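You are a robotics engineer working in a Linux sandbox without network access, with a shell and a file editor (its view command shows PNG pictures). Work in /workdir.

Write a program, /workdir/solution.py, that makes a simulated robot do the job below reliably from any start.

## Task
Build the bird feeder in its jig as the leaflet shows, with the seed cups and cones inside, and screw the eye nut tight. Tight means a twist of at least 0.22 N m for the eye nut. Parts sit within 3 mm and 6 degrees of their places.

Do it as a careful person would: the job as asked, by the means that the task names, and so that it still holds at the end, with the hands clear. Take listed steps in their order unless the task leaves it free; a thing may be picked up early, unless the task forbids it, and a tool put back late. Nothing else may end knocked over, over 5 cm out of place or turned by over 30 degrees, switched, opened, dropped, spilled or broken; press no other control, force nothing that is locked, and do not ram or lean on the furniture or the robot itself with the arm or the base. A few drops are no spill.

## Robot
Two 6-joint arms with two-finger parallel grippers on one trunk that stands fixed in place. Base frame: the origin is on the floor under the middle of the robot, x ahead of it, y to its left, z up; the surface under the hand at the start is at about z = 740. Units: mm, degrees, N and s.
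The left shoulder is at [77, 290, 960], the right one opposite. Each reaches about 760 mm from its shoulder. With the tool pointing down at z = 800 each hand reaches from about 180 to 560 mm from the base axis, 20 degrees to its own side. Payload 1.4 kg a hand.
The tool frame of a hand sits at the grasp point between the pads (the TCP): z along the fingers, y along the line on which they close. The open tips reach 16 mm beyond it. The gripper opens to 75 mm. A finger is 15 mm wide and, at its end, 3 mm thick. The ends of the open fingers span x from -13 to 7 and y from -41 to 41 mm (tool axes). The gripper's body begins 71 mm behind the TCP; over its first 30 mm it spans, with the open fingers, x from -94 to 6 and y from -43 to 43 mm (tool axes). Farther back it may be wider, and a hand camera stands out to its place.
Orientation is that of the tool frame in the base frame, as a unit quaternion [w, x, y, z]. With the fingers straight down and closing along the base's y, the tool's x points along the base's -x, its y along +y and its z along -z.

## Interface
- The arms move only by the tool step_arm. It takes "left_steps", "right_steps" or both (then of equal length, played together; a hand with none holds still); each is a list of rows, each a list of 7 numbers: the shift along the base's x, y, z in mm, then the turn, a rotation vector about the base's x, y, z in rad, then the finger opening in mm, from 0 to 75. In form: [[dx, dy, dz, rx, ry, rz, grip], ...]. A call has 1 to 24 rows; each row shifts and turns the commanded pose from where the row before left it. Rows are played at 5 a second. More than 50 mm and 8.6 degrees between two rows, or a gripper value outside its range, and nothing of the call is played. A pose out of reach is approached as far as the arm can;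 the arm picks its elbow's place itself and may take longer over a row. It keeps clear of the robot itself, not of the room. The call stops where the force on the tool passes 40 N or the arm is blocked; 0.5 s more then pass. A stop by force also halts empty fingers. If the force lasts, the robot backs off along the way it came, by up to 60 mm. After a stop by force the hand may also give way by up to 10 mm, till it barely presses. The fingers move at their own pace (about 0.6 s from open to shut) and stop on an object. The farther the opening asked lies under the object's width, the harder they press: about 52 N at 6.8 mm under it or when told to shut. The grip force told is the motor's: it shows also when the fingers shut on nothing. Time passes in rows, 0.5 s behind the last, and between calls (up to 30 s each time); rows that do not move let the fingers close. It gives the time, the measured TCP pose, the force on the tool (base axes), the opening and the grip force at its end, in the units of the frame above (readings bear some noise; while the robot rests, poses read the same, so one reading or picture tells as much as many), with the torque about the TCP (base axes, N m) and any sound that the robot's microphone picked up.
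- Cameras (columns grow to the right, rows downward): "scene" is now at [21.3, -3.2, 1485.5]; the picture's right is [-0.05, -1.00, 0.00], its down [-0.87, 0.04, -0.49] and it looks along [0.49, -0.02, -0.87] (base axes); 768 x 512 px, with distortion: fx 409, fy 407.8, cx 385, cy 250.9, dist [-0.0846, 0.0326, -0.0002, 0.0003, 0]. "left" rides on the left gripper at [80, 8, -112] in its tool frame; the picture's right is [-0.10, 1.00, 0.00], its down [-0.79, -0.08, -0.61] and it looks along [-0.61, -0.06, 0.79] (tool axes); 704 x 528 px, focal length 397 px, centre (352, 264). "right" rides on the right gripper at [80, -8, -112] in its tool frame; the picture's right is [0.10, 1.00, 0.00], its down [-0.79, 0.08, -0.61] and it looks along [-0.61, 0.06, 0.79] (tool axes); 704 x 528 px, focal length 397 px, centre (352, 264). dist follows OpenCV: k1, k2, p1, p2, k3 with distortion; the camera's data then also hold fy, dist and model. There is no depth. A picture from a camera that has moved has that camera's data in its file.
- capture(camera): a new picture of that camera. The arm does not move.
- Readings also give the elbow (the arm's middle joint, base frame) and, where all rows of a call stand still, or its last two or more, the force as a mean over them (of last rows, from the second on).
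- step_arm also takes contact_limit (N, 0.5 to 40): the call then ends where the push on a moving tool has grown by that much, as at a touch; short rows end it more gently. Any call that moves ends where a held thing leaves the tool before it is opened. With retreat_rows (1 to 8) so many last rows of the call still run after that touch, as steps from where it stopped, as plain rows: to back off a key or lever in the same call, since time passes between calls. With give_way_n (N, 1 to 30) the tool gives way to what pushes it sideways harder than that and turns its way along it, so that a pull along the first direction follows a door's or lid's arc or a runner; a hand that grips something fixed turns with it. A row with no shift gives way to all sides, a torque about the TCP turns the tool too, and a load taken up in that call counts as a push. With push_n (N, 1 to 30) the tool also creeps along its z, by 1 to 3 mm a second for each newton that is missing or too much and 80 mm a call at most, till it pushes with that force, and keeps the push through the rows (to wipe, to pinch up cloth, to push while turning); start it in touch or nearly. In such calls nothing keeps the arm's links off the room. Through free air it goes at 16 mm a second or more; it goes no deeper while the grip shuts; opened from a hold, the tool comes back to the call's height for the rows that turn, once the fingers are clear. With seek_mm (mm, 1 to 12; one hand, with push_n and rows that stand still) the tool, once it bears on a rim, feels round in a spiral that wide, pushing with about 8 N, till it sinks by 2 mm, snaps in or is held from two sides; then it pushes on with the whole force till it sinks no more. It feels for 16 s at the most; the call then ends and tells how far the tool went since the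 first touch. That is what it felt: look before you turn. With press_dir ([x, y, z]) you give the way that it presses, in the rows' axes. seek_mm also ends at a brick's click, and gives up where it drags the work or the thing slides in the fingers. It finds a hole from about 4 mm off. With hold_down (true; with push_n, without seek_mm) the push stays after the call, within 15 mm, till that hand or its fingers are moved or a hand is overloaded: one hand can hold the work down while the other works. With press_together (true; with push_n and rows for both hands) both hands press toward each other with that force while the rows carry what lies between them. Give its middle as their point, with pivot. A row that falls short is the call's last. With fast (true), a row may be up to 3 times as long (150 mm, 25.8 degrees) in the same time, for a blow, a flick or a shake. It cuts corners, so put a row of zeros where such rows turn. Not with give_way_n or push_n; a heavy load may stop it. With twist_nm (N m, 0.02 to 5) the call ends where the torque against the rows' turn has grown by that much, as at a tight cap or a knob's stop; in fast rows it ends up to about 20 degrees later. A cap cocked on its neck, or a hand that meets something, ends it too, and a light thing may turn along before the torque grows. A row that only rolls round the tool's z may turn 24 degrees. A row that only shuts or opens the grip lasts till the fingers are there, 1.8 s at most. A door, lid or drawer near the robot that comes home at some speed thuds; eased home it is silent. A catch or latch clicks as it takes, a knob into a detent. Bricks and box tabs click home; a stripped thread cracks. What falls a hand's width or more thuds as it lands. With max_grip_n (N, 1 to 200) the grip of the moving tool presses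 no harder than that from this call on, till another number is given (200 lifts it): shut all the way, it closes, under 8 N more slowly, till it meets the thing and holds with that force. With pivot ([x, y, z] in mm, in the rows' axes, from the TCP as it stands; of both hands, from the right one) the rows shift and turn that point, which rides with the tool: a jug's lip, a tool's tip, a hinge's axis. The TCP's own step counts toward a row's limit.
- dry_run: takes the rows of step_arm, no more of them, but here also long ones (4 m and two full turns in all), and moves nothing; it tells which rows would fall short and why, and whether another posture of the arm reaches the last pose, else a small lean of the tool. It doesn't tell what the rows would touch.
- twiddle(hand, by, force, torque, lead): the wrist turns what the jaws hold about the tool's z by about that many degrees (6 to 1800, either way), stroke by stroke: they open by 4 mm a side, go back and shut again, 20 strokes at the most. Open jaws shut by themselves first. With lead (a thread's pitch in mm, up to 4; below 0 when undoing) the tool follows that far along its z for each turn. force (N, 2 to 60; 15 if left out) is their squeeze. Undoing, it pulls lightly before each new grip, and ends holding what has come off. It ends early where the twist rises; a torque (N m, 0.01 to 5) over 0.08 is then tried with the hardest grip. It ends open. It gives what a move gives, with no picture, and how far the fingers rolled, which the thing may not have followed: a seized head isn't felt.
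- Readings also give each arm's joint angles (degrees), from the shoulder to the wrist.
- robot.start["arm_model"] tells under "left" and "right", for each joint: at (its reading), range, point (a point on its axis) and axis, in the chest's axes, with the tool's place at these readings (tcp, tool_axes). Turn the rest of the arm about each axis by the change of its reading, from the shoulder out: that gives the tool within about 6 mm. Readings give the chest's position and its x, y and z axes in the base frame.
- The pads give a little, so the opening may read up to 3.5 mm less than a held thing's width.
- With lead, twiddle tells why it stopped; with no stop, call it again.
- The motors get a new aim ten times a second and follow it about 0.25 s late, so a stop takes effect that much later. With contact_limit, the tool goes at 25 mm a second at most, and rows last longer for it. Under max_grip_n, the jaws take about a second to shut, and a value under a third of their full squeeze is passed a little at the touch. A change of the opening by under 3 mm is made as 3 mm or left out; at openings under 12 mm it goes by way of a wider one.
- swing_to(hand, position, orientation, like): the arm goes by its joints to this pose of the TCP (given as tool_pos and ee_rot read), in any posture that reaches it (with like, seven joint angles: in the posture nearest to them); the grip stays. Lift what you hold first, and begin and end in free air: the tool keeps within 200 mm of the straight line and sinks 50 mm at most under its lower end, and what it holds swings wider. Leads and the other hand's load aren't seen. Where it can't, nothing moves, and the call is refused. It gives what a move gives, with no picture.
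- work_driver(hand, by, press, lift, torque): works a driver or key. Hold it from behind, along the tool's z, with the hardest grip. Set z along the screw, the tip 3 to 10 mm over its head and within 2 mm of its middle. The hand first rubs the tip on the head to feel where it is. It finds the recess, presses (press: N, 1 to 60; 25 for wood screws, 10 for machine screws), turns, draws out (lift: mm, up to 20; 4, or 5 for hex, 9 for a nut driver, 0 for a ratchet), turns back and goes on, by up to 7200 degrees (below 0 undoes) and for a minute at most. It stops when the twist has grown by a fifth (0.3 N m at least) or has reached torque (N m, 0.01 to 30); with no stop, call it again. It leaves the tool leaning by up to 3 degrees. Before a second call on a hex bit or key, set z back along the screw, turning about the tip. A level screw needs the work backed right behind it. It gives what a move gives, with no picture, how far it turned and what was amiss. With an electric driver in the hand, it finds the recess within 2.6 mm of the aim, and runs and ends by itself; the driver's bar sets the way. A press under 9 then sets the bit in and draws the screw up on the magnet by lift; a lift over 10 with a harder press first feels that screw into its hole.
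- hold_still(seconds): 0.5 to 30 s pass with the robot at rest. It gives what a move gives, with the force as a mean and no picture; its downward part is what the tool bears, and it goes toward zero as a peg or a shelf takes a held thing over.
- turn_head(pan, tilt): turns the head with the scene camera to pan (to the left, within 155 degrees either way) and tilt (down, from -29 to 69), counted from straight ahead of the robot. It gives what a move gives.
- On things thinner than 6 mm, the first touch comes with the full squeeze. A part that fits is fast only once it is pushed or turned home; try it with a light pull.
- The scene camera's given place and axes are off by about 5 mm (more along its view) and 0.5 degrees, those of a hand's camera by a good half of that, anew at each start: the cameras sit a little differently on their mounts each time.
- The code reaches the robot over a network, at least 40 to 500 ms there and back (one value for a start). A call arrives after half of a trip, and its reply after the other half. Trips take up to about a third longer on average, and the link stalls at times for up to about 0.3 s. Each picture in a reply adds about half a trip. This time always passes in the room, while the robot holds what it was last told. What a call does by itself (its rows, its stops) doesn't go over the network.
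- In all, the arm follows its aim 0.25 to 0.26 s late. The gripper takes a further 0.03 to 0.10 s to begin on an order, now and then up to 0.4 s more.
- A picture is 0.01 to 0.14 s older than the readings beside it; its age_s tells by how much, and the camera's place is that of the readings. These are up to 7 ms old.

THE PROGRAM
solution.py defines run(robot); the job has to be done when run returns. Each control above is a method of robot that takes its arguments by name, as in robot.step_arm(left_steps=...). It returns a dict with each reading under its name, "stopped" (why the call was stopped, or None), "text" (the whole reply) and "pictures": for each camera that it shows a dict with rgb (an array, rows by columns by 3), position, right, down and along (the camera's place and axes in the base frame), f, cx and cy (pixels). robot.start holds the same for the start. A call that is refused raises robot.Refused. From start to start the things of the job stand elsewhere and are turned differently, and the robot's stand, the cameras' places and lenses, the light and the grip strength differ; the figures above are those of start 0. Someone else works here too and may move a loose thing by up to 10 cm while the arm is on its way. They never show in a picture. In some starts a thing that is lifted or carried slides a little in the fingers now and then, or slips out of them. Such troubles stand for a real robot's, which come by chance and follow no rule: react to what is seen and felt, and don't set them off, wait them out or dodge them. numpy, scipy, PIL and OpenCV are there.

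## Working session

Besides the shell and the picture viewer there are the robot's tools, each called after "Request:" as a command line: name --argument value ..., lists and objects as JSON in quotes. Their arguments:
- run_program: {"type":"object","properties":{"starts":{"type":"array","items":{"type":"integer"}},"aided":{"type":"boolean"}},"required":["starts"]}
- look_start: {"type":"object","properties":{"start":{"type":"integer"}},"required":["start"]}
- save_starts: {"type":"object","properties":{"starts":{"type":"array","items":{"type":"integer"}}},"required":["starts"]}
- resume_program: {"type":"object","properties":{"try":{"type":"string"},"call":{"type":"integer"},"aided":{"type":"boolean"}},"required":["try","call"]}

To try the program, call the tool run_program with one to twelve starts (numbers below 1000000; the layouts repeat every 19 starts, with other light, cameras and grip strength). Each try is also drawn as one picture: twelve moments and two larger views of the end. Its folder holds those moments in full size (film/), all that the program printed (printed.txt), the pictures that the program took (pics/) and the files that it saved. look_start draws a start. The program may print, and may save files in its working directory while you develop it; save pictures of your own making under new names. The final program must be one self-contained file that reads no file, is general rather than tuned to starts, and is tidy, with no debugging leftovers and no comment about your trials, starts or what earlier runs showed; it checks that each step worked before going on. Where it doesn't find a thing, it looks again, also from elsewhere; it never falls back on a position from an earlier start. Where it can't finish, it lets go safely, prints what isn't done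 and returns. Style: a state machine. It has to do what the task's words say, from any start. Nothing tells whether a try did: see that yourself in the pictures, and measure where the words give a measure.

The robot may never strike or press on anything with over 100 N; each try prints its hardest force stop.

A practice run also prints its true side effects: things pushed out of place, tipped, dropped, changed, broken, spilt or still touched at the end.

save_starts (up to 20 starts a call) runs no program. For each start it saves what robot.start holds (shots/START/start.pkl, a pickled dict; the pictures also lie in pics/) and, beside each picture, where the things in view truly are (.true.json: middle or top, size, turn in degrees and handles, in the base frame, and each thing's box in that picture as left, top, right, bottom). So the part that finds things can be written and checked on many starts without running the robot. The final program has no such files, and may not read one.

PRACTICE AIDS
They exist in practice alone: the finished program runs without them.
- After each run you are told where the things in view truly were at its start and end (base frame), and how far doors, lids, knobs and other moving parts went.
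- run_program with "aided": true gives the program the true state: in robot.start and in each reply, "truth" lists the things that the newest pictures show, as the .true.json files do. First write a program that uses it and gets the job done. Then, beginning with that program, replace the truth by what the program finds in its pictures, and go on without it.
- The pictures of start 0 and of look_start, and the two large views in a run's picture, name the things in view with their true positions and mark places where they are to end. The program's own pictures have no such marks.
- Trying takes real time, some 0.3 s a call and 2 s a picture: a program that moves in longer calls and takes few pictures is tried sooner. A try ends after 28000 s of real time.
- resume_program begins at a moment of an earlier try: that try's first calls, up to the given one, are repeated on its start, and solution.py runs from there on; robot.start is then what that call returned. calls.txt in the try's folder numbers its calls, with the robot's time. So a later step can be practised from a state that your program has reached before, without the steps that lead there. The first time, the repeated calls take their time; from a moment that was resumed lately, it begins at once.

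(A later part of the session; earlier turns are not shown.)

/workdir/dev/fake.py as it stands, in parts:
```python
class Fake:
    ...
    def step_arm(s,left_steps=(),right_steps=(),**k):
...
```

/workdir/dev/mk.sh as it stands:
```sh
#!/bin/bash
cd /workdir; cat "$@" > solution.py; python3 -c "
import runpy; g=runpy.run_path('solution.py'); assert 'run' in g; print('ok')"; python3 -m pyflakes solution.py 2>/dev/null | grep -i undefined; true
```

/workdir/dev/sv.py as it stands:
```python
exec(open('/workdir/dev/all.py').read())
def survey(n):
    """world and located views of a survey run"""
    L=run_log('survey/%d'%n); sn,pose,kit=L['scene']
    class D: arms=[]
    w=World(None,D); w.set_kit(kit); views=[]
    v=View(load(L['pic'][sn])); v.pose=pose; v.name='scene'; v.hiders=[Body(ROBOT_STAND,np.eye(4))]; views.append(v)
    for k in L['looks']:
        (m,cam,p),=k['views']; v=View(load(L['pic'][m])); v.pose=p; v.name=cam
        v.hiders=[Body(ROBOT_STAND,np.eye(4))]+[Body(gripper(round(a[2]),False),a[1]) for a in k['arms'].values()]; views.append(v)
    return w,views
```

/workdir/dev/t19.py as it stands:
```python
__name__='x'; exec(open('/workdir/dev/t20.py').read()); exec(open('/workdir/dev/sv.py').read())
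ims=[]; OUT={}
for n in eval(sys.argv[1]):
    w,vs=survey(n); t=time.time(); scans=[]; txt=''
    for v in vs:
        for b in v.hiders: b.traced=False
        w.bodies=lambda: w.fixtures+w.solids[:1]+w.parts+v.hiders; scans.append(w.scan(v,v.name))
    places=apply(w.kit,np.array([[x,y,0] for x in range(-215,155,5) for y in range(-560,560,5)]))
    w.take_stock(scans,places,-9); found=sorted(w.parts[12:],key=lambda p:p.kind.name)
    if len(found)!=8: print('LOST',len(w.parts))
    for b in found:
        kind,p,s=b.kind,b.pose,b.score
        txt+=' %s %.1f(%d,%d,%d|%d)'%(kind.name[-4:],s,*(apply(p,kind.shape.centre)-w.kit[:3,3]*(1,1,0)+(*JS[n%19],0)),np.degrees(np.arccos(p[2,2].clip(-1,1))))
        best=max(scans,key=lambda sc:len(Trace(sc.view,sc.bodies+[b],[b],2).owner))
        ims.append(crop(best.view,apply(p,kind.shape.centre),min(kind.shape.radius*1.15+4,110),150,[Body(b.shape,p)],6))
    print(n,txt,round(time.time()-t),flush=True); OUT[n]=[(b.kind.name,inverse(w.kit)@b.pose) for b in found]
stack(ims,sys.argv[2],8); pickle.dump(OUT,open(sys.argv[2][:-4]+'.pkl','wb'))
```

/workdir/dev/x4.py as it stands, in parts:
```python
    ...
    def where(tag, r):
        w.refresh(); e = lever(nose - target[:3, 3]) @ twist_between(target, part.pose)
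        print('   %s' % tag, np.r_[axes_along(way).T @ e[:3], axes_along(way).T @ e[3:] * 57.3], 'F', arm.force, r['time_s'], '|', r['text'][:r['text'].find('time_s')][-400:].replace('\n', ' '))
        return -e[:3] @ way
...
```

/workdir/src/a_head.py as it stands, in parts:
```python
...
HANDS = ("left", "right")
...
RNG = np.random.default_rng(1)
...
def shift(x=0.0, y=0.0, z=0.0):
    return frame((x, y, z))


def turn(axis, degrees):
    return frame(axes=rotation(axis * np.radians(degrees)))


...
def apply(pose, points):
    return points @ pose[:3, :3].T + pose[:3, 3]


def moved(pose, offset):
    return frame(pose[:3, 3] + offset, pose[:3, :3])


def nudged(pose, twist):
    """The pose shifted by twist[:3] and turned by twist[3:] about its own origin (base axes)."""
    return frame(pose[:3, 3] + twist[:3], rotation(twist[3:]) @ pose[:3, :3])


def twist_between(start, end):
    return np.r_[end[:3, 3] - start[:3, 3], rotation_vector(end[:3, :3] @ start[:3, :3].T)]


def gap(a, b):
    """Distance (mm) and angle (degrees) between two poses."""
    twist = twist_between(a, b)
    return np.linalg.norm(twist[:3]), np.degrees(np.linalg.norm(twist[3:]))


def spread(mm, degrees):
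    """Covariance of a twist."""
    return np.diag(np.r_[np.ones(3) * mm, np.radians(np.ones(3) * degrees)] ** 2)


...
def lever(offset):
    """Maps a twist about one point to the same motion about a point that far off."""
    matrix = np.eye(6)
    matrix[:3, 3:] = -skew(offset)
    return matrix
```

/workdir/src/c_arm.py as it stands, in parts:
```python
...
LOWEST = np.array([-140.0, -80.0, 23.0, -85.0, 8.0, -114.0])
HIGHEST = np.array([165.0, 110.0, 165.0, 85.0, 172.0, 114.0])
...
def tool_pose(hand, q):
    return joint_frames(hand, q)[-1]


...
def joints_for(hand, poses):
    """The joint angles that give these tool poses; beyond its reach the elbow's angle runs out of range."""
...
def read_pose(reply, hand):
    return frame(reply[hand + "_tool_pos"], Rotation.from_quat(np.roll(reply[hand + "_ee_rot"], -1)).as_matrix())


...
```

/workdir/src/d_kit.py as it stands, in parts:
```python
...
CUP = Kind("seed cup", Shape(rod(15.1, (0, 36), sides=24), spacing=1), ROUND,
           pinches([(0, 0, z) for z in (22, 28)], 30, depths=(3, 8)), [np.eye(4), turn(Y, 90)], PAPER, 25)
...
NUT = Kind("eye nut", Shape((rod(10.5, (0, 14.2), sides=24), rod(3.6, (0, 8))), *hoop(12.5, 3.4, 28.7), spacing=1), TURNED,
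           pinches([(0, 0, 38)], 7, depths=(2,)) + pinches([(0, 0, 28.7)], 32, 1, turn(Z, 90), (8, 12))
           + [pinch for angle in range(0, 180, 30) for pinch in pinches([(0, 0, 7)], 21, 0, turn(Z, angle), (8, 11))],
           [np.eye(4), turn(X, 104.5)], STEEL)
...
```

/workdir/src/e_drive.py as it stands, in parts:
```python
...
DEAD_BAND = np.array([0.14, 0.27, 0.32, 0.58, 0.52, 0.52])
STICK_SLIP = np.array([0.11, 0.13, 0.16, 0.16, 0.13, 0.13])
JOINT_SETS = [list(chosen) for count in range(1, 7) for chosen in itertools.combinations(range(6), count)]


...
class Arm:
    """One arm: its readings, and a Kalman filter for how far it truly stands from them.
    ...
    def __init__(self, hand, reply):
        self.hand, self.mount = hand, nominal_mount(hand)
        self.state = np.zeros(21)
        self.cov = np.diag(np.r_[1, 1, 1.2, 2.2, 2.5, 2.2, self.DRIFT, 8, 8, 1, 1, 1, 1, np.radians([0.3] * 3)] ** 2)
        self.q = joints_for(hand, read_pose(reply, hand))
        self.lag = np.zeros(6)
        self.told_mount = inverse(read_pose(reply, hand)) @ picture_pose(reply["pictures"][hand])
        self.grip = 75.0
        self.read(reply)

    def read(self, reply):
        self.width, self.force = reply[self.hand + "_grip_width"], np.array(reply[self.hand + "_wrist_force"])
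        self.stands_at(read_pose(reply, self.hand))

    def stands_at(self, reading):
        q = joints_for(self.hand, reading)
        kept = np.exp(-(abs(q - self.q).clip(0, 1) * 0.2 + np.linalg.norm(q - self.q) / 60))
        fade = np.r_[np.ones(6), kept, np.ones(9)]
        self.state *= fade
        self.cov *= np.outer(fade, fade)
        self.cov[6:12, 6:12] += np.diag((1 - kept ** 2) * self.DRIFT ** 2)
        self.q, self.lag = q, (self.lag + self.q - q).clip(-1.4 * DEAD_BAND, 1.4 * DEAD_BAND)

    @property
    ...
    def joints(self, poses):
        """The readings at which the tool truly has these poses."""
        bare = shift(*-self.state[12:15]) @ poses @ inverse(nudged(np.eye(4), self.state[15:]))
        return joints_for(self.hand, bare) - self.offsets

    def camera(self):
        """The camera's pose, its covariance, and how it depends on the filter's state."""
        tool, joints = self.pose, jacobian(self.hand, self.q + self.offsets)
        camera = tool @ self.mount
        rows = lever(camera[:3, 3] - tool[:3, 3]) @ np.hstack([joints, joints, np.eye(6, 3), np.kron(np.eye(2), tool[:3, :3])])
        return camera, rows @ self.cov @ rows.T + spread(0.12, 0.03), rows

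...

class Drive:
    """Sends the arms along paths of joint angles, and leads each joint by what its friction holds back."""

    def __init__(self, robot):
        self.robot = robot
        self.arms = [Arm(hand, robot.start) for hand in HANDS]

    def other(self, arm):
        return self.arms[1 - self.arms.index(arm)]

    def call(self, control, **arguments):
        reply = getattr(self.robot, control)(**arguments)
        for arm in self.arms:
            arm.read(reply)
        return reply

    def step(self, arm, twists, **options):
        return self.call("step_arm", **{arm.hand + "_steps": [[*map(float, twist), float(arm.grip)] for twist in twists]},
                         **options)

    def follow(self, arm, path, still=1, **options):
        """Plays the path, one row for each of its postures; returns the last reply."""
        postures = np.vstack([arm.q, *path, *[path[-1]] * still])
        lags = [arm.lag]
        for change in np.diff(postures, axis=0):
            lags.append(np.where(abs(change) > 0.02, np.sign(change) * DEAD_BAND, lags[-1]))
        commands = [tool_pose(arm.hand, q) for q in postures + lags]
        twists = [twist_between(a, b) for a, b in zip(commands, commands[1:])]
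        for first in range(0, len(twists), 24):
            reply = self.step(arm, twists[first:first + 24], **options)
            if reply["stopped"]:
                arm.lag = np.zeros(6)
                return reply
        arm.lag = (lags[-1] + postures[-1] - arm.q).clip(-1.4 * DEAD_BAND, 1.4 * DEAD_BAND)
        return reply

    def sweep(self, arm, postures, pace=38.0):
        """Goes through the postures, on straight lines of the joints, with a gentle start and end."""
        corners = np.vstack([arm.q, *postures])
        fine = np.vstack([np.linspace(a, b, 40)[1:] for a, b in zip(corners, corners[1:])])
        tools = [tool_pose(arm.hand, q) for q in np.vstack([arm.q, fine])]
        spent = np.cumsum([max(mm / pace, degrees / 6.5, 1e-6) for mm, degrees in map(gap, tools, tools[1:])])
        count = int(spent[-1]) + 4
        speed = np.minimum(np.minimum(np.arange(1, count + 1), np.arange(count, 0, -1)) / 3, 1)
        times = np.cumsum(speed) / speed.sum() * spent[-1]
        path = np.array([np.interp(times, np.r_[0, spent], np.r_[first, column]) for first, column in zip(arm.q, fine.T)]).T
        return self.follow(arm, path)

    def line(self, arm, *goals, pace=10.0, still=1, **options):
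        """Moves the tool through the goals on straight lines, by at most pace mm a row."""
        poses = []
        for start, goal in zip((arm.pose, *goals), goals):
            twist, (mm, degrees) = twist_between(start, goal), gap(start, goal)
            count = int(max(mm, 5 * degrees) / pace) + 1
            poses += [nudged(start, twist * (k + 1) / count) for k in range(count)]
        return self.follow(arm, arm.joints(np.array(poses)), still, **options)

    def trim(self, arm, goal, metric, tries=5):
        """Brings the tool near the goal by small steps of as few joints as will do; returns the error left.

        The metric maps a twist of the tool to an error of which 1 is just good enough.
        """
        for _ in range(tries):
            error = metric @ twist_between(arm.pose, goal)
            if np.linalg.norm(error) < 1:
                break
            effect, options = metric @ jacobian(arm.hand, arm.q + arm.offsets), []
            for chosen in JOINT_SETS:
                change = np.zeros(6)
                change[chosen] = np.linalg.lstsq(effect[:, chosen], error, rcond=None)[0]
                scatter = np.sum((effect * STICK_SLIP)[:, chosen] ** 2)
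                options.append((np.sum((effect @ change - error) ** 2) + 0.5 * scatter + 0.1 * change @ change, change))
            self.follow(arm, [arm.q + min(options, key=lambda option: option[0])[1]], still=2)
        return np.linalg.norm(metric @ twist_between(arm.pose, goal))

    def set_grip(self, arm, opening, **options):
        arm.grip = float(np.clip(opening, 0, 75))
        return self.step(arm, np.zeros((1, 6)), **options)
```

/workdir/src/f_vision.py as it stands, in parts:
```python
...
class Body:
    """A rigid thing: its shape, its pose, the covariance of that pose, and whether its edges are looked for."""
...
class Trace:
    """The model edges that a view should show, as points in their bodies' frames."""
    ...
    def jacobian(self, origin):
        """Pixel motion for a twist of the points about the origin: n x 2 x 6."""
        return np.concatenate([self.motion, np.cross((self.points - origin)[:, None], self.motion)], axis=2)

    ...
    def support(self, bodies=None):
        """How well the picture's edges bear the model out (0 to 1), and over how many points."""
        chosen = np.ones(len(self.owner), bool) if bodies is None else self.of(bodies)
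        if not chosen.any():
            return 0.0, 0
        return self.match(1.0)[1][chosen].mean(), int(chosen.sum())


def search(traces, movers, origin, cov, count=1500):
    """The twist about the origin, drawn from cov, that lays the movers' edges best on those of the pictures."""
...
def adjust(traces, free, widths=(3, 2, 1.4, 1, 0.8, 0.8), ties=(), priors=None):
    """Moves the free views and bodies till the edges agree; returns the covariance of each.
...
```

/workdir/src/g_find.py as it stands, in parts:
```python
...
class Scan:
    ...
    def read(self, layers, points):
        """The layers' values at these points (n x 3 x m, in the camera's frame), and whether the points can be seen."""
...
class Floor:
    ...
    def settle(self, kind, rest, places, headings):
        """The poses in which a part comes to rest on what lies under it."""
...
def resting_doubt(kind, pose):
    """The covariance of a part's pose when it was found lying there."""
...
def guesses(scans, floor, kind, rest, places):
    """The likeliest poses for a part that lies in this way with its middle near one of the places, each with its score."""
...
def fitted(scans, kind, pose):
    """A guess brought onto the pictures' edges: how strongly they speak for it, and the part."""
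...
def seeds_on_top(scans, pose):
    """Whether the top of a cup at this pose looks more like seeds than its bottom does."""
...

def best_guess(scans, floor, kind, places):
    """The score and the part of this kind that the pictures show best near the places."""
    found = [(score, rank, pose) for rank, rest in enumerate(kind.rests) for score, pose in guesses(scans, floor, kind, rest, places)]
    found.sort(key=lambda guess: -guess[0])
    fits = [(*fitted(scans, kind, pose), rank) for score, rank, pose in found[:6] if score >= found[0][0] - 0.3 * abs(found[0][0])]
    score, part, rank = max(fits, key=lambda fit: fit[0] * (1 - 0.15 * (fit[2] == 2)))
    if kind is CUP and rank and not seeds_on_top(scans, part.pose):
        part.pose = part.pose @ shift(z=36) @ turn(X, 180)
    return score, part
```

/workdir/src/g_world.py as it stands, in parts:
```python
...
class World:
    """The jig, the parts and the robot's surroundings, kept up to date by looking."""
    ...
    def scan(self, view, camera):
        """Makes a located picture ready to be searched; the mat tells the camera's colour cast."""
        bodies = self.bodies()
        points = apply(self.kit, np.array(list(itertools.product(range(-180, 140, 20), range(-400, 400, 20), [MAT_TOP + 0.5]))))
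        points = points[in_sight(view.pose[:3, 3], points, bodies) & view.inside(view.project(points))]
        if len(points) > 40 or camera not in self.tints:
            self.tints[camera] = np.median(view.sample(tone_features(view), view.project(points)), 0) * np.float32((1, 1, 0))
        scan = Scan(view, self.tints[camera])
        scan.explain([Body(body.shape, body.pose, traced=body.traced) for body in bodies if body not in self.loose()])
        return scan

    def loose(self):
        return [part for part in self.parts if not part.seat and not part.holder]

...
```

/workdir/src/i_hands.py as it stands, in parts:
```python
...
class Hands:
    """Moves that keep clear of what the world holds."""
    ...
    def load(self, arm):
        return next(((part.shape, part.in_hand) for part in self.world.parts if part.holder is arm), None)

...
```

```bash
cd /workdir; for d in runs/013_*; do echo $d $(stat -c '%y' $d/solution.py $d/log.pkl $d/film.png | cut -c12-19) $(tail -1 $d/calls.txt | cut -c1-80); done; nproc; cat dev/x5.py | head -30; cat runs/014_start41/printed.txt | head -70
```

```text
runs/013_start29 11:30:15 11:30:54 00:00:00 27 42.7 s step_arm
runs/013_start30 11:29:30 11:30:09 00:00:00 27 34.2 s step_arm
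runs/013_start31 11:30:41 11:31:10 00:00:00 26 29.8 s step_arm
runs/013_start32 11:30:15 11:30:49 00:00:00 27 32.0 s step_arm
runs/013_start33 11:30:16 11:30:48 00:00:00 26 29.7 s step_arm
runs/013_start34 11:30:14 11:30:47 00:00:00 27 32.5 s step_arm
runs/013_start35 11:29:31 11:30:13 00:00:00 27 38.2 s step_arm
runs/013_start36 11:29:33 11:30:12 00:00:00 26 34.4 s step_arm
runs/013_start37 11:29:35 11:30:12 00:00:00 27 31.6 s step_arm
2
def main(robot):
    d=Drive(robot); w=World(robot,d); h=Hands(d,w); a=d.arms[0]; h.park(a); d.set_grip(a,0)
    base=np.diag([-1.0,1,-1,1]); LOG['marks']=[]
    for tilt in (np.eye(4),turn(Y,-35),turn(X,35),turn(X,-35)@turn(Y,-15)):
        P=lambda z: shift(330,400,z)@tilt@base@shift(z=-16)
        d.sweep(a,[a.joints(P(800))]); r=d.line(a,P(750),pace=5)
        for k in range(10):
            r=d.step(a,[[0,0,-1.5,0,0,0]]*2+[[0]*6]*2); LOG['marks'].append(('press',robot.n))
            if np.linalg.norm(a.force)>22: break
        d.step(a,[[0,0,10,0,0,0]]*6)
    d.sweep(a,[a.joints(shift(420,300,860)@turn(Y,-15)@base)])
    q0=a.q.copy(); c=q0.copy()
    def play(qs):
        nonlocal c
        T=[tool_pose(a.hand,q) for q in [c,*qs]]; c=qs[-1]
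        d.step(a,[twist_between(x,y) for x,y in zip(T,T[1:])])
    for name,pat in (('plain',[0,0,0]),('fast',[2.4,-2,1.6,-1.3,1,-.7,0,0]),('slow',[1.6,1.6,-1.3,-1.3,1.1,1.1,-.9,-.9,.7,.7,0,0]),('big',[3,-3,3,-3,2.5,-2.5,2,-2,1.5,-1.5,1,-1,0,0])):
        E=[];E2=[]
        for k in range(10):
            t=q0+RNG.uniform(-1,1,6)*DEAD_BAND*2; s=np.array([1,1,-1,1,1,1])
            play([t+p*DEAD_BAND*s for p in pat]); E.append(a.q-t)
            d.call('hold_still',seconds=1.5); E2.append(a.q-t)
        E=np.array(E);E2=np.array(E2); print(name,'mean',E.mean(0),'sd',E.std(0),'later sd',E2.std(0),'creep',(E2-E).std(0))
True [457.85 -21.86 778.  ]
   look l#17 d14.5/3.50 s0.78(1223) 0.2s
   look l#19 d1.9/0.39 s0.86(1117) 0.1s
   look r#21 d14.0/1.93 s0.79(947) 0.2s
   look r#23 d0.6/0.56 s0.77(1355) 0.1s
== perch [ 81. -45. -10.] call 23 cost 4.0 right grasp [ 1.11  0.   -9.23] z [ 0.34  0.   -0.94] -> [ 0.34  0.   -0.94] (0.6s)
   look r#27 d10.1/1.76 s0.78(1505) | perch [ 0.04 -0.07  1.76  0.32  0.36  0.07] s0.86 0.2s
  support [np.float64(0.8566919164842366)]
   near err [-1.48  1.18  5.72  0.77  0.48 -0.12] F [ 0.5 -1.1  0.7] w 28.0
   look r#29 d1.1/0.44 s0.79(1071) | perch [-0.16 -0.03 -0.85  0.31  1.4   0.14] s0.81 0.1s
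   at err [-0.08 -2.45  0.76 -0.31  0.25 -0.08] F [-1.6 -2.2  0.1] w 28.0
   trim 1.7622093575608002
   trimmed err [-0.25 -1.33 -0.5  -0.27  0.17 -0.24] F [ 0.  -0.3  1.7] w 27.8
   closed err [ 1.16  0.78  0.41  0.14 -0.07 -0.54] F [-1.3 -3.4  0.5] w 9.0
   lifted err [ 0.17 -1.25 42.92 -0.14  0.26 -0.38] F [-0.5  0.1 -1.3] w 9.0
   look r#38 d3.2/0.51 s0.81(1380) | perch [ 0.51 -2.31 -1.42  0.19  0.68  0.09] s0.78 0.2s
Traceback (most recent call last):
  File "solution.py", line 1585, in run
    try: main(Rec(robot))
         ~~~~^^^^^^^^^^^^
  File "solution.py", line 1679, in main
    for seat in LEAFLET_STEPS[0][::3] + LEAFLET_STEPS[3][:1]: do(h, seat)
                                                              ~~^^^^^^^^^
  File "solution.py", line 1663, in do
    take(h, part, a); fit(h, part, seat, b)
                      ~~~^^^^^^^^^^^^^^^^^^
  File "solution.py", line 1621, in fit
    h.go(arm, out, hold.pose)
    ~~~~^^^^^^^^^^^^^^^^^^^^^
  File "solution.py", line 1521, in go
    raise Trouble("no way was found for the arm")
<run_path>.Trouble: no way was found for the arm
```

```bash
cd /workdir; python3 - <<'E'
s=open('src/g_find.py').read()
old=s[s.index('def best_guess('):]
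new='''def turned_every_way(scans, floor, kind, centre):
    """The few poses at this place in which a small part's exact edges fit best."""
    options = []
    for rest, heading in itertools.product(kind.rests, range(0, 360, 24)):
        pose = floor.settle(kind, rest, centre[None], np.radians([heading]))[0]
        body, middle = Body(kind.shape, pose, resting_doubt(kind, pose)), apply(pose, kind.shape.centre)
        traces = [Trace(scan.view, [*scan.bodies, body], [body], 2) for scan in scans]
        twist = search(traces, [body], middle, spread((5, 5, 1.5), (1, 1, 7)), 400)
        body.pose = nudged(pose, lever(pose[:3, 3] - middle) @ twist)
        adjust(traces, [body], (2, 1.4, 1, 1))
        shares, counts = np.array([trace.support() for trace in traces]).T
        options.append((shares @ counts / max(counts.sum(), 1), body.pose))
    return [pose for _, pose in sorted(options, key=lambda option: -option[0])[:4]]


def best_guess(scans, floor, kind, places):
    """The score and the part of this kind that the pictures show best near the places."""
    found = [(score, rank, pose) for rank, rest in enumerate(kind.rests) for score, pose in guesses(scans, floor, kind, rest, places)]
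    found.sort(key=lambda guess: -guess[0])
    if kind is NUT:
        fits = sorted((fitted(scans, kind, pose) for _, _, pose in found[:16]), key=lambda fit: -fit[0])
        centres = np.array([apply(part.pose, kind.shape.centre) for _, part in fits])
        apart = [centre for k, centre in enumerate(centres) if (np.linalg.norm(centres[:k] - centre, axis=1) > 12).all()]
        fits += [fitted(scans, kind, pose) for centre in apart[:4] for pose in turned_every_way(scans, floor, kind, centre)]
        return max(fits, key=lambda fit: fit[0])
    fits = [(*fitted(scans, kind, pose), rank) for score, rank, pose in found[:6] if score >= found[0][0] - 0.3 * abs(found[0][0])]
    score, part, rank = max(fits, key=lambda fit: fit[0] * (1 - 0.15 * (fit[2] == 2)))
    if kind is CUP and rank and not seeds_on_top(scans, part.pose):
        part.pose = part.pose @ shift(z=36) @ turn(X, 180)
    return score, part
'''
open('src/g_find.py','w').write(s.replace(old,new))
E
export OMP_NUM_THREADS=1; (python3 dev/t19.py "range(19,29)" pics/z.png > /tmp/a.txt 2>&1 &) ; python3 dev/t19.py "range(29,38)" pics/y.png > /tmp/b.txt 2>&1; sleep 25; cat /tmp/a.txt /tmp/b.txt
```

```text
19  cone 3.1(273,-305,775|1) cone 2.8(273,-447,774|1)  nut 3.4(466,-507,745|105) beam 4.2(480,-433,770|0) oard 4.6(442,396,755|170)  cup 3.4(278,239,764|2)  cup 2.5(290,399,757|0) acer 3.8(335,-429,753|0) 12
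20  cone 3.8(428,-212,774|2) cone 2.9(339,52,775|1)  nut 2.4(527,-450,748|95) beam 4.2(535,-383,770|0) oard 5.5(475,427,751|3)  cup 5.5(371,-22,766|0)  cup 3.1(351,375,766|1) acer 5.7(449,-416,753|0) 10
21  cone 3.0(284,-177,773|0) cone 2.9(262,9,776|1)  nut 2.0(494,-508,747|105) beam 3.9(482,-433,770|0) oard 5.4(486,362,757|6)  cup 3.3(358,375,753|92)  cup 2.6(273,387,758|1) acer 3.4(387,-480,753|0) 10
22  cone 3.4(354,-158,774|2) cone 3.3(313,-75,774|1)  nut 2.5(304,-403,757|104) beam 4.4(464,-426,758|6) oard 4.7(519,427,753|3)  cup 4.2(446,458,758|2)  cup 3.5(300,24,765|1) acer 3.1(298,-458,745|0) 11
23  cone 4.2(364,-134,775|1) cone 2.5(320,-227,774|0)  nut 2.4(353,-414,757|104) beam 4.3(537,-483,769|0) oard 4.0(596,277,760|6)  cup 2.9(343,183,767|1)  cup 0.9(651,84,776|89) acer 3.4(527,-565,745|0) 12
24  cone 3.3(224,9,774|1) cone 3.2(238,127,776|1)  nut 3.7(383,-361,746|105) beam 3.6(443,-283,770|0) oard 4.5(518,513,747|1)  cup 3.4(247,445,766|2)  cup 2.5(324,561,757|2) acer 3.7(257,-193,754|2) 10
25  cone 4.1(560,-16,775|0) cone 3.1(341,-115,774|1)  nut 2.9(488,-350,751|104) beam 4.4(488,-282,770|0) oard 5.5(453,534,756|19)  cup 2.9(585,532,759|2)  cup 2.7(234,425,762|1) acer 3.4(388,-363,745|0) 10
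26  cone 3.5(273,-107,774|0) cone 2.5(206,-415,774|1)  nut 2.9(279,-379,770|0) beam 2.5(431,-440,761|5) oard 4.8(332,448,748|0)  cup 3.5(335,371,766|1)  cup 0.9(442,-249,775|91) acer 3.9(279,-281,754|1) 9
27  cone 3.1(340,-208,774|0) cone 2.7(377,-46,774|2)  nut 2.0(365,-373,757|102) beam 2.8(574,-511,759|2) oard 4.5(437,268,763|2)  cup 3.9(484,370,758|2)  cup 2.1(421,383,759|2) acer 4.2(442,-527,752|1) 10
28  cone 3.1(269,-271,774|2) cone 2.9(338,-491,766|1)  nut 2.5(301,-349,753|108) beam 5.1(453,-431,755|91) oard 4.9(474,421,754|3)  cup 3.2(314,76,765|1)  cup 3.0(262,344,766|1) acer 3.6(357,-316,754|0) 10
29  cone 4.0(264,39,775|0) cone 3.2(261,-194,775|1)  nut 2.3(227,-427,749|102) beam 4.3(435,-333,770|0) oard 3.7(438,407,760|177)  cup 3.8(366,523,757|2)  cup 2.6(245,475,752|93) acer 4.1(232,-292,754|4) 11
30  cone 3.2(374,-238,773|1) cone 2.0(237,-176,767|1)  nut 2.2(425,-440,756|101) beam 2.8(492,-383,770|0) oard 3.1(339,420,751|2)  cup 4.0(491,455,758|2)  cup 2.2(236,60,757|1) acer 2.4(333,-463,745|0) 14
31  cone 2.4(237,-331,767|1) cone 2.0(233,-83,766|1)  nut 4.9(419,-544,748|93) beam 4.1(484,-483,769|0) oard 5.6(406,334,751|3)  cup 3.0(527,346,758|2)  cup 2.2(305,348,756|1) acer 2.6(350,-526,752|0) 11
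32  cone 3.3(348,-107,774|0) cone 2.9(311,-40,774|1)  nut 2.1(340,-389,754|96) beam 3.3(555,-355,766|4) oard 3.7(532,407,764|0)  cup 4.2(471,494,758|1)  cup 3.1(363,501,757|2) acer 3.7(410,-261,754|0) 10
33  cone 3.3(353,-110,776|2) cone 2.3(394,-593,767|1)  nut 2.5(663,142,767|107) beam 4.0(575,-534,759|1) oard 3.9(303,242,756|6)  cup 3.6(424,336,758|2)  cup 3.4(372,209,765|0) acer 3.7(334,-401,754|1) 10
34  cone 4.2(605,6,774|0) cone 2.9(345,-311,774|1)  nut 3.7(462,-505,750|98) beam 3.1(538,-433,770|1) oard 3.8(540,308,758|175)  cup 3.7(522,409,758|1)  cup 1.2(282,123,754|89) acer 2.6(401,-497,749|90) 11
35  cone 3.3(330,-158,774|1) cone 3.1(265,-76,774|1)  nut 2.1(360,-417,756|106) beam 4.4(483,-383,770|0) oard 4.3(485,357,763|1)  cup 2.9(436,432,758|2)  cup 2.9(352,440,759|2) acer 3.6(424,-418,753|0) 10
36  cone 3.2(258,-24,773|0) cone 2.8(219,-267,774|2)  nut 2.2(272,-363,755|105) beam 4.1(433,-333,770|1) oard 3.8(499,475,751|3)  cup 3.2(321,510,757|1)  cup 3.1(264,104,765|1) acer 2.3(363,-404,745|0) 10
37  cone 3.3(297,8,774|1) cone 2.7(239,-264,768|0)  nut 2.3(443,-320,757|107) beam 4.5(487,-282,770|0) oard 4.8(478,526,745|162)  cup 3.1(274,554,757|0)  cup 2.8(298,396,766|2) acer 3.7(448,-362,745|0) 10
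```

```bash
cd /workdir; python3 - <<'E'
import cv2,numpy as np
a=np.vstack([cv2.imread('pics/z.png'),cv2.imread('pics/y.png')])
# nut column (2), board column (4)
nut=[a[150*i:150*i+150,300:450] for i in range(19)]; brd=[a[150*i:150*i+150,600:750] for i in range(19)]
z=np.zeros_like(nut[0]); nut.append(z); brd.append(z)
cv2.imwrite('pics/m.png',np.vstack([np.hstack(nut[:10]),np.hstack(nut[10:]),np.hstack(brd[:10]),np.hstack(brd[10:])]))
E
```

```text
(no output)
```

View /workdir/pics/m.png

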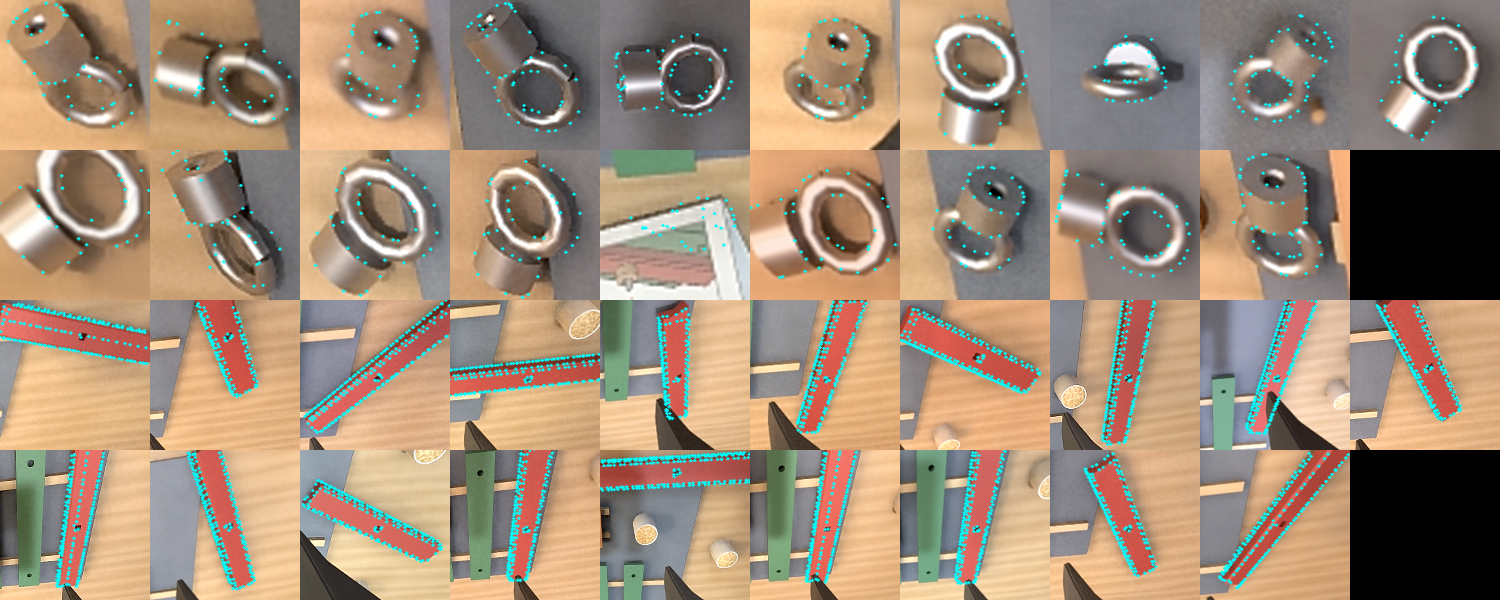

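```bash
cd /workdir; python3 - <<'E'
s=open('src/g_find.py').read()
old=s[s.index('def turned_every_way('):]
new='''def edge_fits(scans, floor, kind, centre, rest, headings):
    """The poses near this centre in which a part's exact edges fit best, the best first."""
    options = []
    for heading in headings:
        pose = floor.settle(kind, rest, centre[None], np.array([heading]))[0]
        body, middle = Body(kind.shape, pose, resting_doubt(kind, pose)), apply(pose, kind.shape.centre)
        traces = [Trace(scan.view, [*scan.bodies, body], [body], 2) for scan in scans]
        twist = search(traces, [body], middle, lever(middle - pose[:3, 3]) @ body.cov @ lever(middle - pose[:3, 3]).T + spread((4, 4, 1), 0), 400)
        body.pose = nudged(pose, lever(pose[:3, 3] - middle) @ twist)
        adjust(traces, [body], (2, 1.4, 1, 1))
        shares, counts = np.array([trace.support() for trace in traces]).T
        options.append((shares @ counts / max(counts.sum(), 1), body.pose))
    return [pose for _, pose in sorted(options, key=lambda option: -option[0])]


def best_guess(scans, floor, kind, places):
    """The score and the part of this kind that the pictures show best near the places."""
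    found = sorted((guess for rest in kind.rests for guess in guesses(scans, floor, kind, rest, places)), key=lambda guess: -guess[0])
    fits = sorted((fitted(scans, kind, pose) for _, pose in found[:16 if kind is NUT else 6]), key=lambda fit: -fit[0])
    centres = np.array([apply(part.pose, kind.shape.centre) for _, part in fits])
    if kind is NUT:
        apart = [centre for k, centre in enumerate(centres) if (np.linalg.norm(centres[:k] - centre, axis=1) > 12).all()]
        fits += [fitted(scans, kind, pose) for centre in apart[:4] for rest in kind.rests
                 for pose in edge_fits(scans, floor, kind, centre, rest, np.radians(range(0, 360, 24)))[:3]]
    elif kind.long:
        heading = np.arctan2(*fits[0][1].pose[1::-1, 0])
        fits += [fitted(scans, kind, pose) for rest in kind.rests for pose in edge_fits(scans, floor, kind, centres[0], rest, [heading] * 3)]
    score, part = max(fits, key=lambda fit: fit[0] * (1 - 0.15 * (kind.long and fit[1].pose[2, 2] < -0.7)))
    if kind is CUP and part.pose[2, 2] < 0.7 and not seeds_on_top(scans, part.pose):
        part.pose = part.pose @ shift(z=36) @ turn(X, 180)
    return score, part
'''
open('src/g_find.py','w').write(s.replace(old,new))
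s=open('src/g_world.py').read()
s=s.replace("for body in bodies if body not in self.loose()])","for body in bodies + self.solids[3:] if body not in self.loose()])")
open('src/g_world.py','w').write(s)
E
export OMP_NUM_THREADS=1; (python3 dev/t19.py "range(19,29)" pics/z.png > /tmp/a.txt 2>&1 &) ; python3 dev/t19.py "range(29,38)" pics/y.png > /tmp/b.txt 2>&1; sleep 25; cat /tmp/a.txt /tmp/b.txt | sed -E 's/cone [0-9.]+\([^)]*\)//g; s/acer.*//'
```

```text
19     nut 3.1(466,-507,746|104) beam 4.4(481,-436,769|10) oard 5.7(441,390,757|21)  cup 3.5(279,238,764|2)  cup 2.5(290,399,757|0) 
20     nut 2.6(525,-447,754|95) beam 4.2(535,-383,770|0) oard 5.6(475,427,751|3)  cup 5.4(371,-22,766|0)  cup 3.0(351,374,766|1) 
21     nut 1.7(494,-507,746|105) beam 4.4(483,-435,769|11) oard 5.3(486,362,757|6)  cup 3.2(357,375,754|92)  cup 2.5(274,388,756|1) 
22     nut 2.5(304,-403,757|104) beam 4.5(464,-426,758|6) oard 4.9(519,427,753|3)  cup 4.2(446,458,758|2)  cup 3.5(299,25,766|0) 
23     nut 2.5(353,-414,757|104) beam 4.3(537,-483,769|0) oard 4.5(591,276,761|5)  cup 2.8(344,183,765|1)  cup 2.0(318,358,757|1) 
24     nut 3.2(383,-361,746|105) beam 4.4(433,-285,769|11) oard 4.5(518,513,747|1)  cup 3.3(247,445,766|2)  cup 2.4(324,561,757|1) 
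25     nut 2.9(487,-349,752|104) beam 4.4(488,-282,770|0) oard 6.2(451,529,756|18)  cup 2.9(585,532,758|2)  cup 2.5(235,426,756|0) 
26     nut 2.7(279,-379,771|0) beam 3.2(413,-430,761|3) oard 5.0(332,448,748|0)  cup 3.4(335,371,766|1)  cup 0.8(444,-249,776|89) 
27     nut 1.9(365,-373,755|106) beam 2.8(574,-511,759|2) oard 4.0(437,268,763|2)  cup 3.9(484,370,759|2)  cup 2.1(421,383,759|2) 
28     nut 2.5(301,-349,754|108) beam 5.1(453,-431,755|91) oard 5.5(477,424,754|17)  cup 3.0(314,76,766|0)  cup 2.9(262,345,766|1) 
29     nut 2.4(227,-426,751|102) beam 4.3(435,-333,770|0) oard 3.7(434,407,764|0)  cup 4.0(366,523,757|1)  cup 2.5(245,475,752|93) 
30     nut 2.5(425,-440,755|100) beam 3.2(485,-383,769|0) oard 3.1(339,420,751|2)  cup 4.0(490,455,759|2)  cup 2.3(236,60,757|1) 
31     nut 4.3(418,-544,749|92) beam 4.3(485,-486,769|12) oard 5.9(406,334,751|3)  cup 3.1(527,347,758|2)  cup 1.2(307,351,758|0) 
32     nut 2.1(340,-389,756|93) beam 3.3(555,-355,766|4) oard 3.8(532,407,764|0)  cup 4.2(471,495,758|1)  cup 2.8(361,499,757|3) 
33     nut 2.4(349,-479,755|102) beam 3.8(575,-534,759|1) oard 4.0(305,242,752|14)  cup 3.5(372,209,765|2)  cup 3.5(424,336,758|0) 
34     nut 3.3(466,-508,745|99) beam 3.5(535,-435,769|11) oard 4.3(544,310,753|167)  cup 3.8(522,409,758|1)  cup 0.9(282,1,754|90) 
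35     nut 1.9(359,-416,758|107) beam 4.8(485,-385,768|11) oard 4.2(485,357,763|1)  cup 2.9(352,440,759|2)  cup 2.9(436,432,758|2) 
36     nut 2.5(272,-363,755|105) beam 4.5(434,-335,769|11) oard 3.9(499,475,751|3)  cup 3.3(321,510,757|0)  cup 2.7(264,104,766|0) 
37     nut 2.0(442,-319,760|107) beam 4.5(487,-282,770|0) oard 5.8(475,528,751|15)  cup 2.8(298,396,766|2)  cup 3.1(274,554,757|0) 
```

```bash
cd /workdir; python3 - <<'E'
import pickle
s=pickle.load(open('shots/0/start.pkl','rb'))
for j in s['arm_model']['left'] if isinstance(s['arm_model']['left'],list) else s['arm_model']['left']['joints']: print(j)
print(s.keys())
E
cat dev/kin.py | head -12; grep -n "reach" -r runs/0*/printed.txt | head -5
```

```text
import numpy as np
from scipy.spatial.transform import Rotation as Rot
from scipy.optimize import least_squares
class Arm:
    def __init__(s,start,h):
        m=start['arm_model'][h]; k=[0,1,3,4,5,6]; s.h=h
        c=np.array(start['chest position'])
        s.q0=np.array(m['at'])[k]; s.rng=np.array(m['range'])[k]
        s.pt=np.array(m['point'])[k]+c; ax=np.array(m['axis'])[k]; s.ax=ax/np.linalg.norm(ax,axis=1)[:,None]
        s.p0=np.array(m['tcp'])+c; s.R0=Rot.from_matrix(np.array(m['tool_axes']).T).as_matrix()
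    def fk(s,q,full=False):
        R=np.eye(3); t=np.zeros(3); P=[];A=[]Traceback (most recent call last):
  File "<stdin>", line 3, in <module>
KeyError: 'joints'
```

```bash
cd /workdir; python3 - <<'E'
import pickle
s=pickle.load(open('shots/0/start.pkl','rb'))
print(s['arm_model']['left']['range'], s['arm_model']['right']['range'])
print(s.keys())
E
grep -rh "reach" runs/*/calls.txt | head -3; python3 - <<'E'
import pickle,glob
for f in sorted(glob.glob('/workdir/runs/*/log.pkl')):
    try: L=pickle.load(open(f,'rb'))
    except Exception as e: continue
    for c in (L['calls'] if isinstance(L,dict) and 'calls' in L else []):
        try:
            t=c[3].get('text','')
            if 'reach' in t: print(f,c[0],t[:t.find('time_s')][:300], c[3]['left_joint angles'],c[3]['right_joint angles']); break
        except Exception: pass
E
```

```text
[[-148.0, 173.0], [-88.0, 118.0], [0.0, 0.0], [2.0, 175.0], [-88.0, 88.0], [2.0, 178.0], [-118.0, 118.0]] [[-148.0, 173.0], [-88.0, 118.0], [0.0, 0.0], [2.0, 175.0], [-88.0, 88.0], [2.0, 178.0], [-118.0, 118.0]]
dict_keys(['stopped', 'text', 'time_s', 'left_tool_pos', 'left_ee_rot', 'left_wrist_force', 'left_moment', 'left_grip_width', 'left_grasp_force', 'left_joint angles', 'left_elbow', 'right_tool_pos', 'right_ee_rot', 'right_wrist_force', 'right_moment', 'right_grip_width', 'right_grasp_force', 'right_joint angles', 'right_elbow', 'chest position', 'chest axes', 'head pan, tilt', 'pictures', 'arm_model'])
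/workdir/runs/017_start41/log.pkl 81  [-31.0, 3.0, 0.0, 93.7, 80.1, 90.1, -33.3] [-84.7, 39.3, 0.0, 145.2, -26.7, 16.8, 0.1]
/workdir/runs/017_start45/log.pkl 30  [8.8, 15.6, 0.0, 150.4, 2.7, 143.1, 28.8] [-30.2, 8.6, 0.0, 88.3, 81.5, 88.5, -31.0]
```

```bash
cd /workdir; python3 - <<'E'
import pickle,glob
for f in ['runs/017_start41/log.pkl','runs/017_start45/log.pkl']:
    L=pickle.load(open(f,'rb'))
    for c in L['calls']:
        t=c[3].get('text','')
        if 'reach' in t: print(f,c[0],[l for l in t.split('\n') if 'reach' in l], c[3]['left_joint angles'],c[3]['right_joint angles'])
L=pickle.load(open('runs/015_start41/log.pkl','rb'))
for c in L['calls']:
    if c[3].get('stopped') or 'seek_mm' in c[2]: print(c[0],c[3]['stopped'],'|',[l for l in c[3]['text'].split('\n') if not l.startswith(('left_','right_','chest','head'))])
E
tail -32 runs/015_start41/printed.txt | cut -c1-220
```

```text
runs/017_start41/log.pkl 81 ["right hand out of reach, approached as far as the arm can: row 6 (row 6: the arm would meet the robot's body; short by 8.0 mm and 6.0 degrees)"] [-31.0, 3.0, 0.0, 93.7, 80.1, 90.1, -33.3] [-84.7, 39.3, 0.0, 145.2, -26.7, 16.8, 0.1]
runs/017_start45/log.pkl 30 ["left hand out of reach, approached as far as the arm can: row 4 (row 4: the arm would meet the robot's body; short by 18.0 mm and 4.0 degrees)"] [8.8, 15.6, 0.0, 150.4, 2.7, 143.1, 28.8] [-30.2, 8.6, 0.0, 88.3, 81.5, 88.5, -31.0]
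52 stopped in row 14 (right hand): the force on the tool changed by as much as was asked; the commanded pose now lies on the row's line, as far along as the tool got | ['time_s: 101.2', "right joints allow a turn about the tool's z of: [90.0, -150.0]", "stopped in row 14 (right hand): the force on the tool changed by as much as was asked; the commanded pose now lies on the row's line, as far along as the tool got"]
53 stopped in row 4 (right hand): it sank and bears again, or is held from two sides; the commanded pose is now the measured one | ['time_s: 117.7', "right joints allow a turn about the tool's z of: [90.0, -70.0]", 'the right tool went since the first touch: [-8.2, 0.3, 4.4]', 'stopped in row 4 (right hand): it sank and bears again, or is held from two sides; the commanded pose is now the measured one']
84 stopped in row 4 (left hand): the force on the tool changed by as much as was asked; the commanded pose now lies on the row's line, as far along as the tool got | ['time_s: 180.5', "left joints allow a turn about the tool's z of: [170.0, -70.0]", "stopped in row 4 (left hand): the force on the tool changed by as much as was asked; the commanded pose now lies on the row's line, as far along as the tool got"]
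    try: main(Rec(robot))
         ~~~~^^^^^^^^^^^^
  File "solution.py", line 1707, in main
    for seat in LEAFLET_STEPS[0][::3] + LEAFLET_STEPS[3][:1]: do(h, seat)
                                                              ~~^^^^^^^^^
  File "solution.py", line 1691, in do
    take(h, part, a); fit(h, part, seat, b)
                      ~~~^^^^^^^^^^^^^^^^^^
  File "solution.py", line 1662, in fit
    print('   trim', d.trim(arm, goal, metric))
                     ~~~~~~^^^^^^^^^^^^^^^^^^^
  File "solution.py", line 665, in trim
    self.follow(arm, [arm.q + min(options, key=lambda option: option[0])[1]], still=2)
    ~~~~~~~~~~~^^^^^^^^^^^^^^^^^^^^^^^^^^^^^^^^^^^^^^^^^^^^^^^^^^^^^^^^^^^^^^^^^^^^^^^
  File "solution.py", line 622, in follow
    reply = self.step(arm, twists[first:first + 24], **options)
  File "solution.py", line 610, in step
    return self.call("step_arm", **{arm.hand + "_steps": [[*map(float, twist), float(arm.grip)] for twist in twists]},
           ~~~~~~~~~^^^^^^^^^^^^^^^^^^^^^^^^^^^^^^^^^^^^^^^^^^^^^^^^^^^^^^^^^^^^^^^^^^^^^^^^^^^^^^^^^^^^^^^^^^^^^^^^^^
                     **options)
                     ^^^^^^^^^^
  File "solution.py", line 604, in call
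    reply = getattr(self.robot, control)(**arguments)
  File "solution.py", line 1565, in f
    r = getattr(s._r, name)(**k); s.n += 1
           ~~~~~~~~~~~~^^
Refused: row 1 steps farther than a row can; nothing moved
```

```bash
cd /workdir; cp -r src /tmp/src_old; python3 - <<'E'
s=open('src/e_drive.py').read()
s=s.replace('''STICK_SLIP = np.array([0.11, 0.13, 0.16, 0.16, 0.13, 0.13])
JOINT_SETS = [list(chosen) for count in range(1, 7) for chosen in itertools.combinations(range(6), count)]
''','''STIFFNESS = np.array([6, 7.5, 7, 0.25, 0.2, 0.17])
QUIVER = DEAD_BAND * np.array([[1, 1, -1, 1, 1, 1], [-1, 1, -1, 1, -1, -1], [-1, -1, 1, -1, -1, -1], [1, -1, 1, -1, 1, 1]])


class Trouble(Exception):
    """A move could not be made, or did not end as it should."""
''')
s=s.replace('''        self.q = joints_for(hand, read_pose(reply, hand))
        self.lag = np.zeros(6)
''','''        self.q = self.aim = joints_for(hand, read_pose(reply, hand))
''')
s=s.replace('''        self.width, self.force = reply[self.hand + "_grip_width"], np.array(reply[self.hand + "_wrist_force"])
''','''        self.width = reply[self.hand + "_grip_width"]
        self.force, self.moment = np.array(reply[self.hand + "_wrist_force"]), np.array(reply[self.hand + "_moment"])
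''')
s=s.replace('''        self.q, self.lag = q, (self.lag + self.q - q).clip(-1.4 * DEAD_BAND, 1.4 * DEAD_BAND)
''','''        self.q = q
''')
s=s.replace('''    def camera(self):
''','''    def strain(self, point, force):
        """How far the joints' aims must lie beyond them for this force (N) to act at the point."""
        rows = lever(point - self.pose[:3, 3]) @ jacobian(self.hand, self.q)
        return force @ rows[:3] * 0.18 / np.pi / STIFFNESS

    def camera(self):
''')
s=s[:s.index('class Drive:')]+'''class Drive:
    """Sends the arms along paths of joint angles, and makes up for what the joints' friction holds back."""

    def __init__(self, robot):
        self.robot = robot
        self.arms = [Arm(hand, robot.start) for hand in HANDS]

    def other(self, arm):
        return self.arms[1 - self.arms.index(arm)]

    def step(self, arm, twists, **options):
        rows = [[*map(float, twist), float(arm.grip)] for twist in twists]
        reply = self.robot.step_arm(**{arm.hand + "_steps": rows}, **options)
        for each in self.arms:
            each.read(reply)
        return reply

    def play(self, arm, aims, **options):
        """Gives the joints these aims, one a row."""
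        aims = np.clip(aims, LOWEST - 2.5, HIGHEST + 2.5)
        commands = [tool_pose(arm.hand, q) for q in (arm.aim, *aims)]
        twists = []
        for twist in map(twist_between, commands, commands[1:]):
            count = int(max(np.linalg.norm(twist[:3]) / 49, np.degrees(np.linalg.norm(twist[3:])) / 8.5)) + 1
            twists += [twist / count] * count
        for first in range(0, len(twists), 24):
            reply = self.step(arm, twists[first:first + 24], **options)
            if reply["stopped"] or "out of reach" in reply["text"]:
                arm.aim = arm.q
                raise Trouble(reply["stopped"] or "a pose was out of reach")
        arm.aim = aims[-1]

    def follow(self, arm, path, **options):
        """Plays a path of postures through free air, leading each joint by its dead band."""
        postures = np.vstack([arm.q, *path, path[-1]])
        leads = [arm.aim - arm.q]
        for change in np.diff(postures, axis=0):
            leads.append(np.where(abs(change) > 0.02, np.sign(change) * DEAD_BAND, leads[-1].clip(-DEAD_BAND, DEAD_BAND)))
        self.play(arm, (postures + leads)[1:], **options)
        arm.aim = arm.q + (arm.aim - arm.q).clip(-1.2 * DEAD_BAND, 1.2 * DEAD_BAND)

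    def sweep(self, arm, postures, pace=38.0):
        """Goes through the postures, on straight lines of the joints, with a gentle start and end."""
        corners = np.vstack([arm.q, *postures])
        fine = np.vstack([np.linspace(a, b, 40)[1:] for a, b in zip(corners, corners[1:])])
        tools = [tool_pose(arm.hand, q) for q in np.vstack([arm.q, fine])]
        spent = np.cumsum([max(mm / pace, degrees / 6.5, 1e-6) for mm, degrees in map(gap, tools, tools[1:])])
        count = int(spent[-1]) + 4
        speed = np.minimum(np.minimum(np.arange(1, count + 1), np.arange(count, 0, -1)) / 3, 1)
        times = np.cumsum(speed) / speed.sum() * spent[-1]
        self.follow(arm, np.array([np.interp(times, np.r_[0, spent], np.r_[first, column])
                                   for first, column in zip(arm.q, fine.T)]).T)

    def line(self, arm, *goals, pace=5.0, **options):
        """Moves the tool through the goals on straight lines, by at most pace mm a row."""
        poses = []
        for start, goal in zip((arm.pose, *goals), goals):
            twist, (mm, degrees) = twist_between(start, goal), gap(start, goal)
            count = int(max(mm, 2 * degrees) / pace) + 1
            poses += [nudged(start, twist * (k + 1) / count) for k in range(count)]
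        self.follow(arm, arm.joints(np.array(poses)), **options)

    def glide(self, arm, goal, rows=2, strain=0.0, **options):
        """Moves the aims to the goal while they quiver less and less, so that friction holds no joint back."""
        end = arm.joints(goal) + strain
        sizes = np.r_[np.linspace(1.5, 1.2, rows + 2), 1.1, 1.0, 0.9, 0.8, 0.7, 0.5, 0, 0]
        shares = np.minimum(np.arange(1, len(sizes) + 1) / rows, 1)[:, None]
        self.play(arm, arm.aim + shares * (end - arm.aim) + sizes[:, None] * np.resize(QUIVER, (len(sizes), 6)), **options)

    def settle(self, arm, goal, rows=2):
        """Glides to a goal in free air, after which the joints stand at their aims."""
        self.glide(arm, goal, rows)
        arm.aim = arm.q

    def relax(self, arm):
        self.play(arm, [arm.q] * 2)

    def set_grip(self, arm, opening, **options):
        arm.grip = float(np.clip(opening, 0, 75))
        self.step(arm, np.zeros((1, 6)), **options)
'''
open('src/e_drive.py','w').write(s)
E
cat > dev/x7.py <<'E'
def main(robot):
    d=Drive(robot); w=World(robot,d); h=Hands(d,w); a=d.arms[0]
    base=np.diag([-1.0,1,-1,1])
    for P in (shift(420,200,900)@turn(Y,-15)@base, shift(480,50,930)@turn(Z,-30)@turn(Y,-45)@base):
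        d.sweep(a,[a.joints(P)]); E=[[],[],[],[]]
        for k in range(8):
            d.line(a,moved(P,(RNG.uniform(-20,20),RNG.uniform(-20,20),30)),P); E[0].append(twist_between(P,a.pose))
            d.settle(a,P); E[1].append(twist_between(P,a.pose))
            d.settle(a,P); E[2].append(twist_between(P,a.pose))
            G=moved(P,-6*Z); d.glide(a,G,6); E[3].append(twist_between(G,a.pose))
        for n,e in zip(('line','settle','again','down'),E):
            e=np.array(e)*[1,1,1,57.3,57.3,57.3]; print(n,'mean',e.mean(0),'sd',e.std(0))
E
sed -i '/^class Trouble/,/^$/d' src/i_hands.py; head -8 src/i_hands.py; dev/mk.sh src/*.py dev/hook.py dev/x7.py
```

```text
# ---------------------------------------------------------------- the hands' moves


def aim_metric(tool, point, sizes, axes=np.eye(3)):
    """Weighs a twist of the tool by what it does at the point; sizes are the mm and degrees that may pass, along the axes."""
    weights = 1 / np.r_[sizes[:3], np.radians(sizes[3:])]
ok
```

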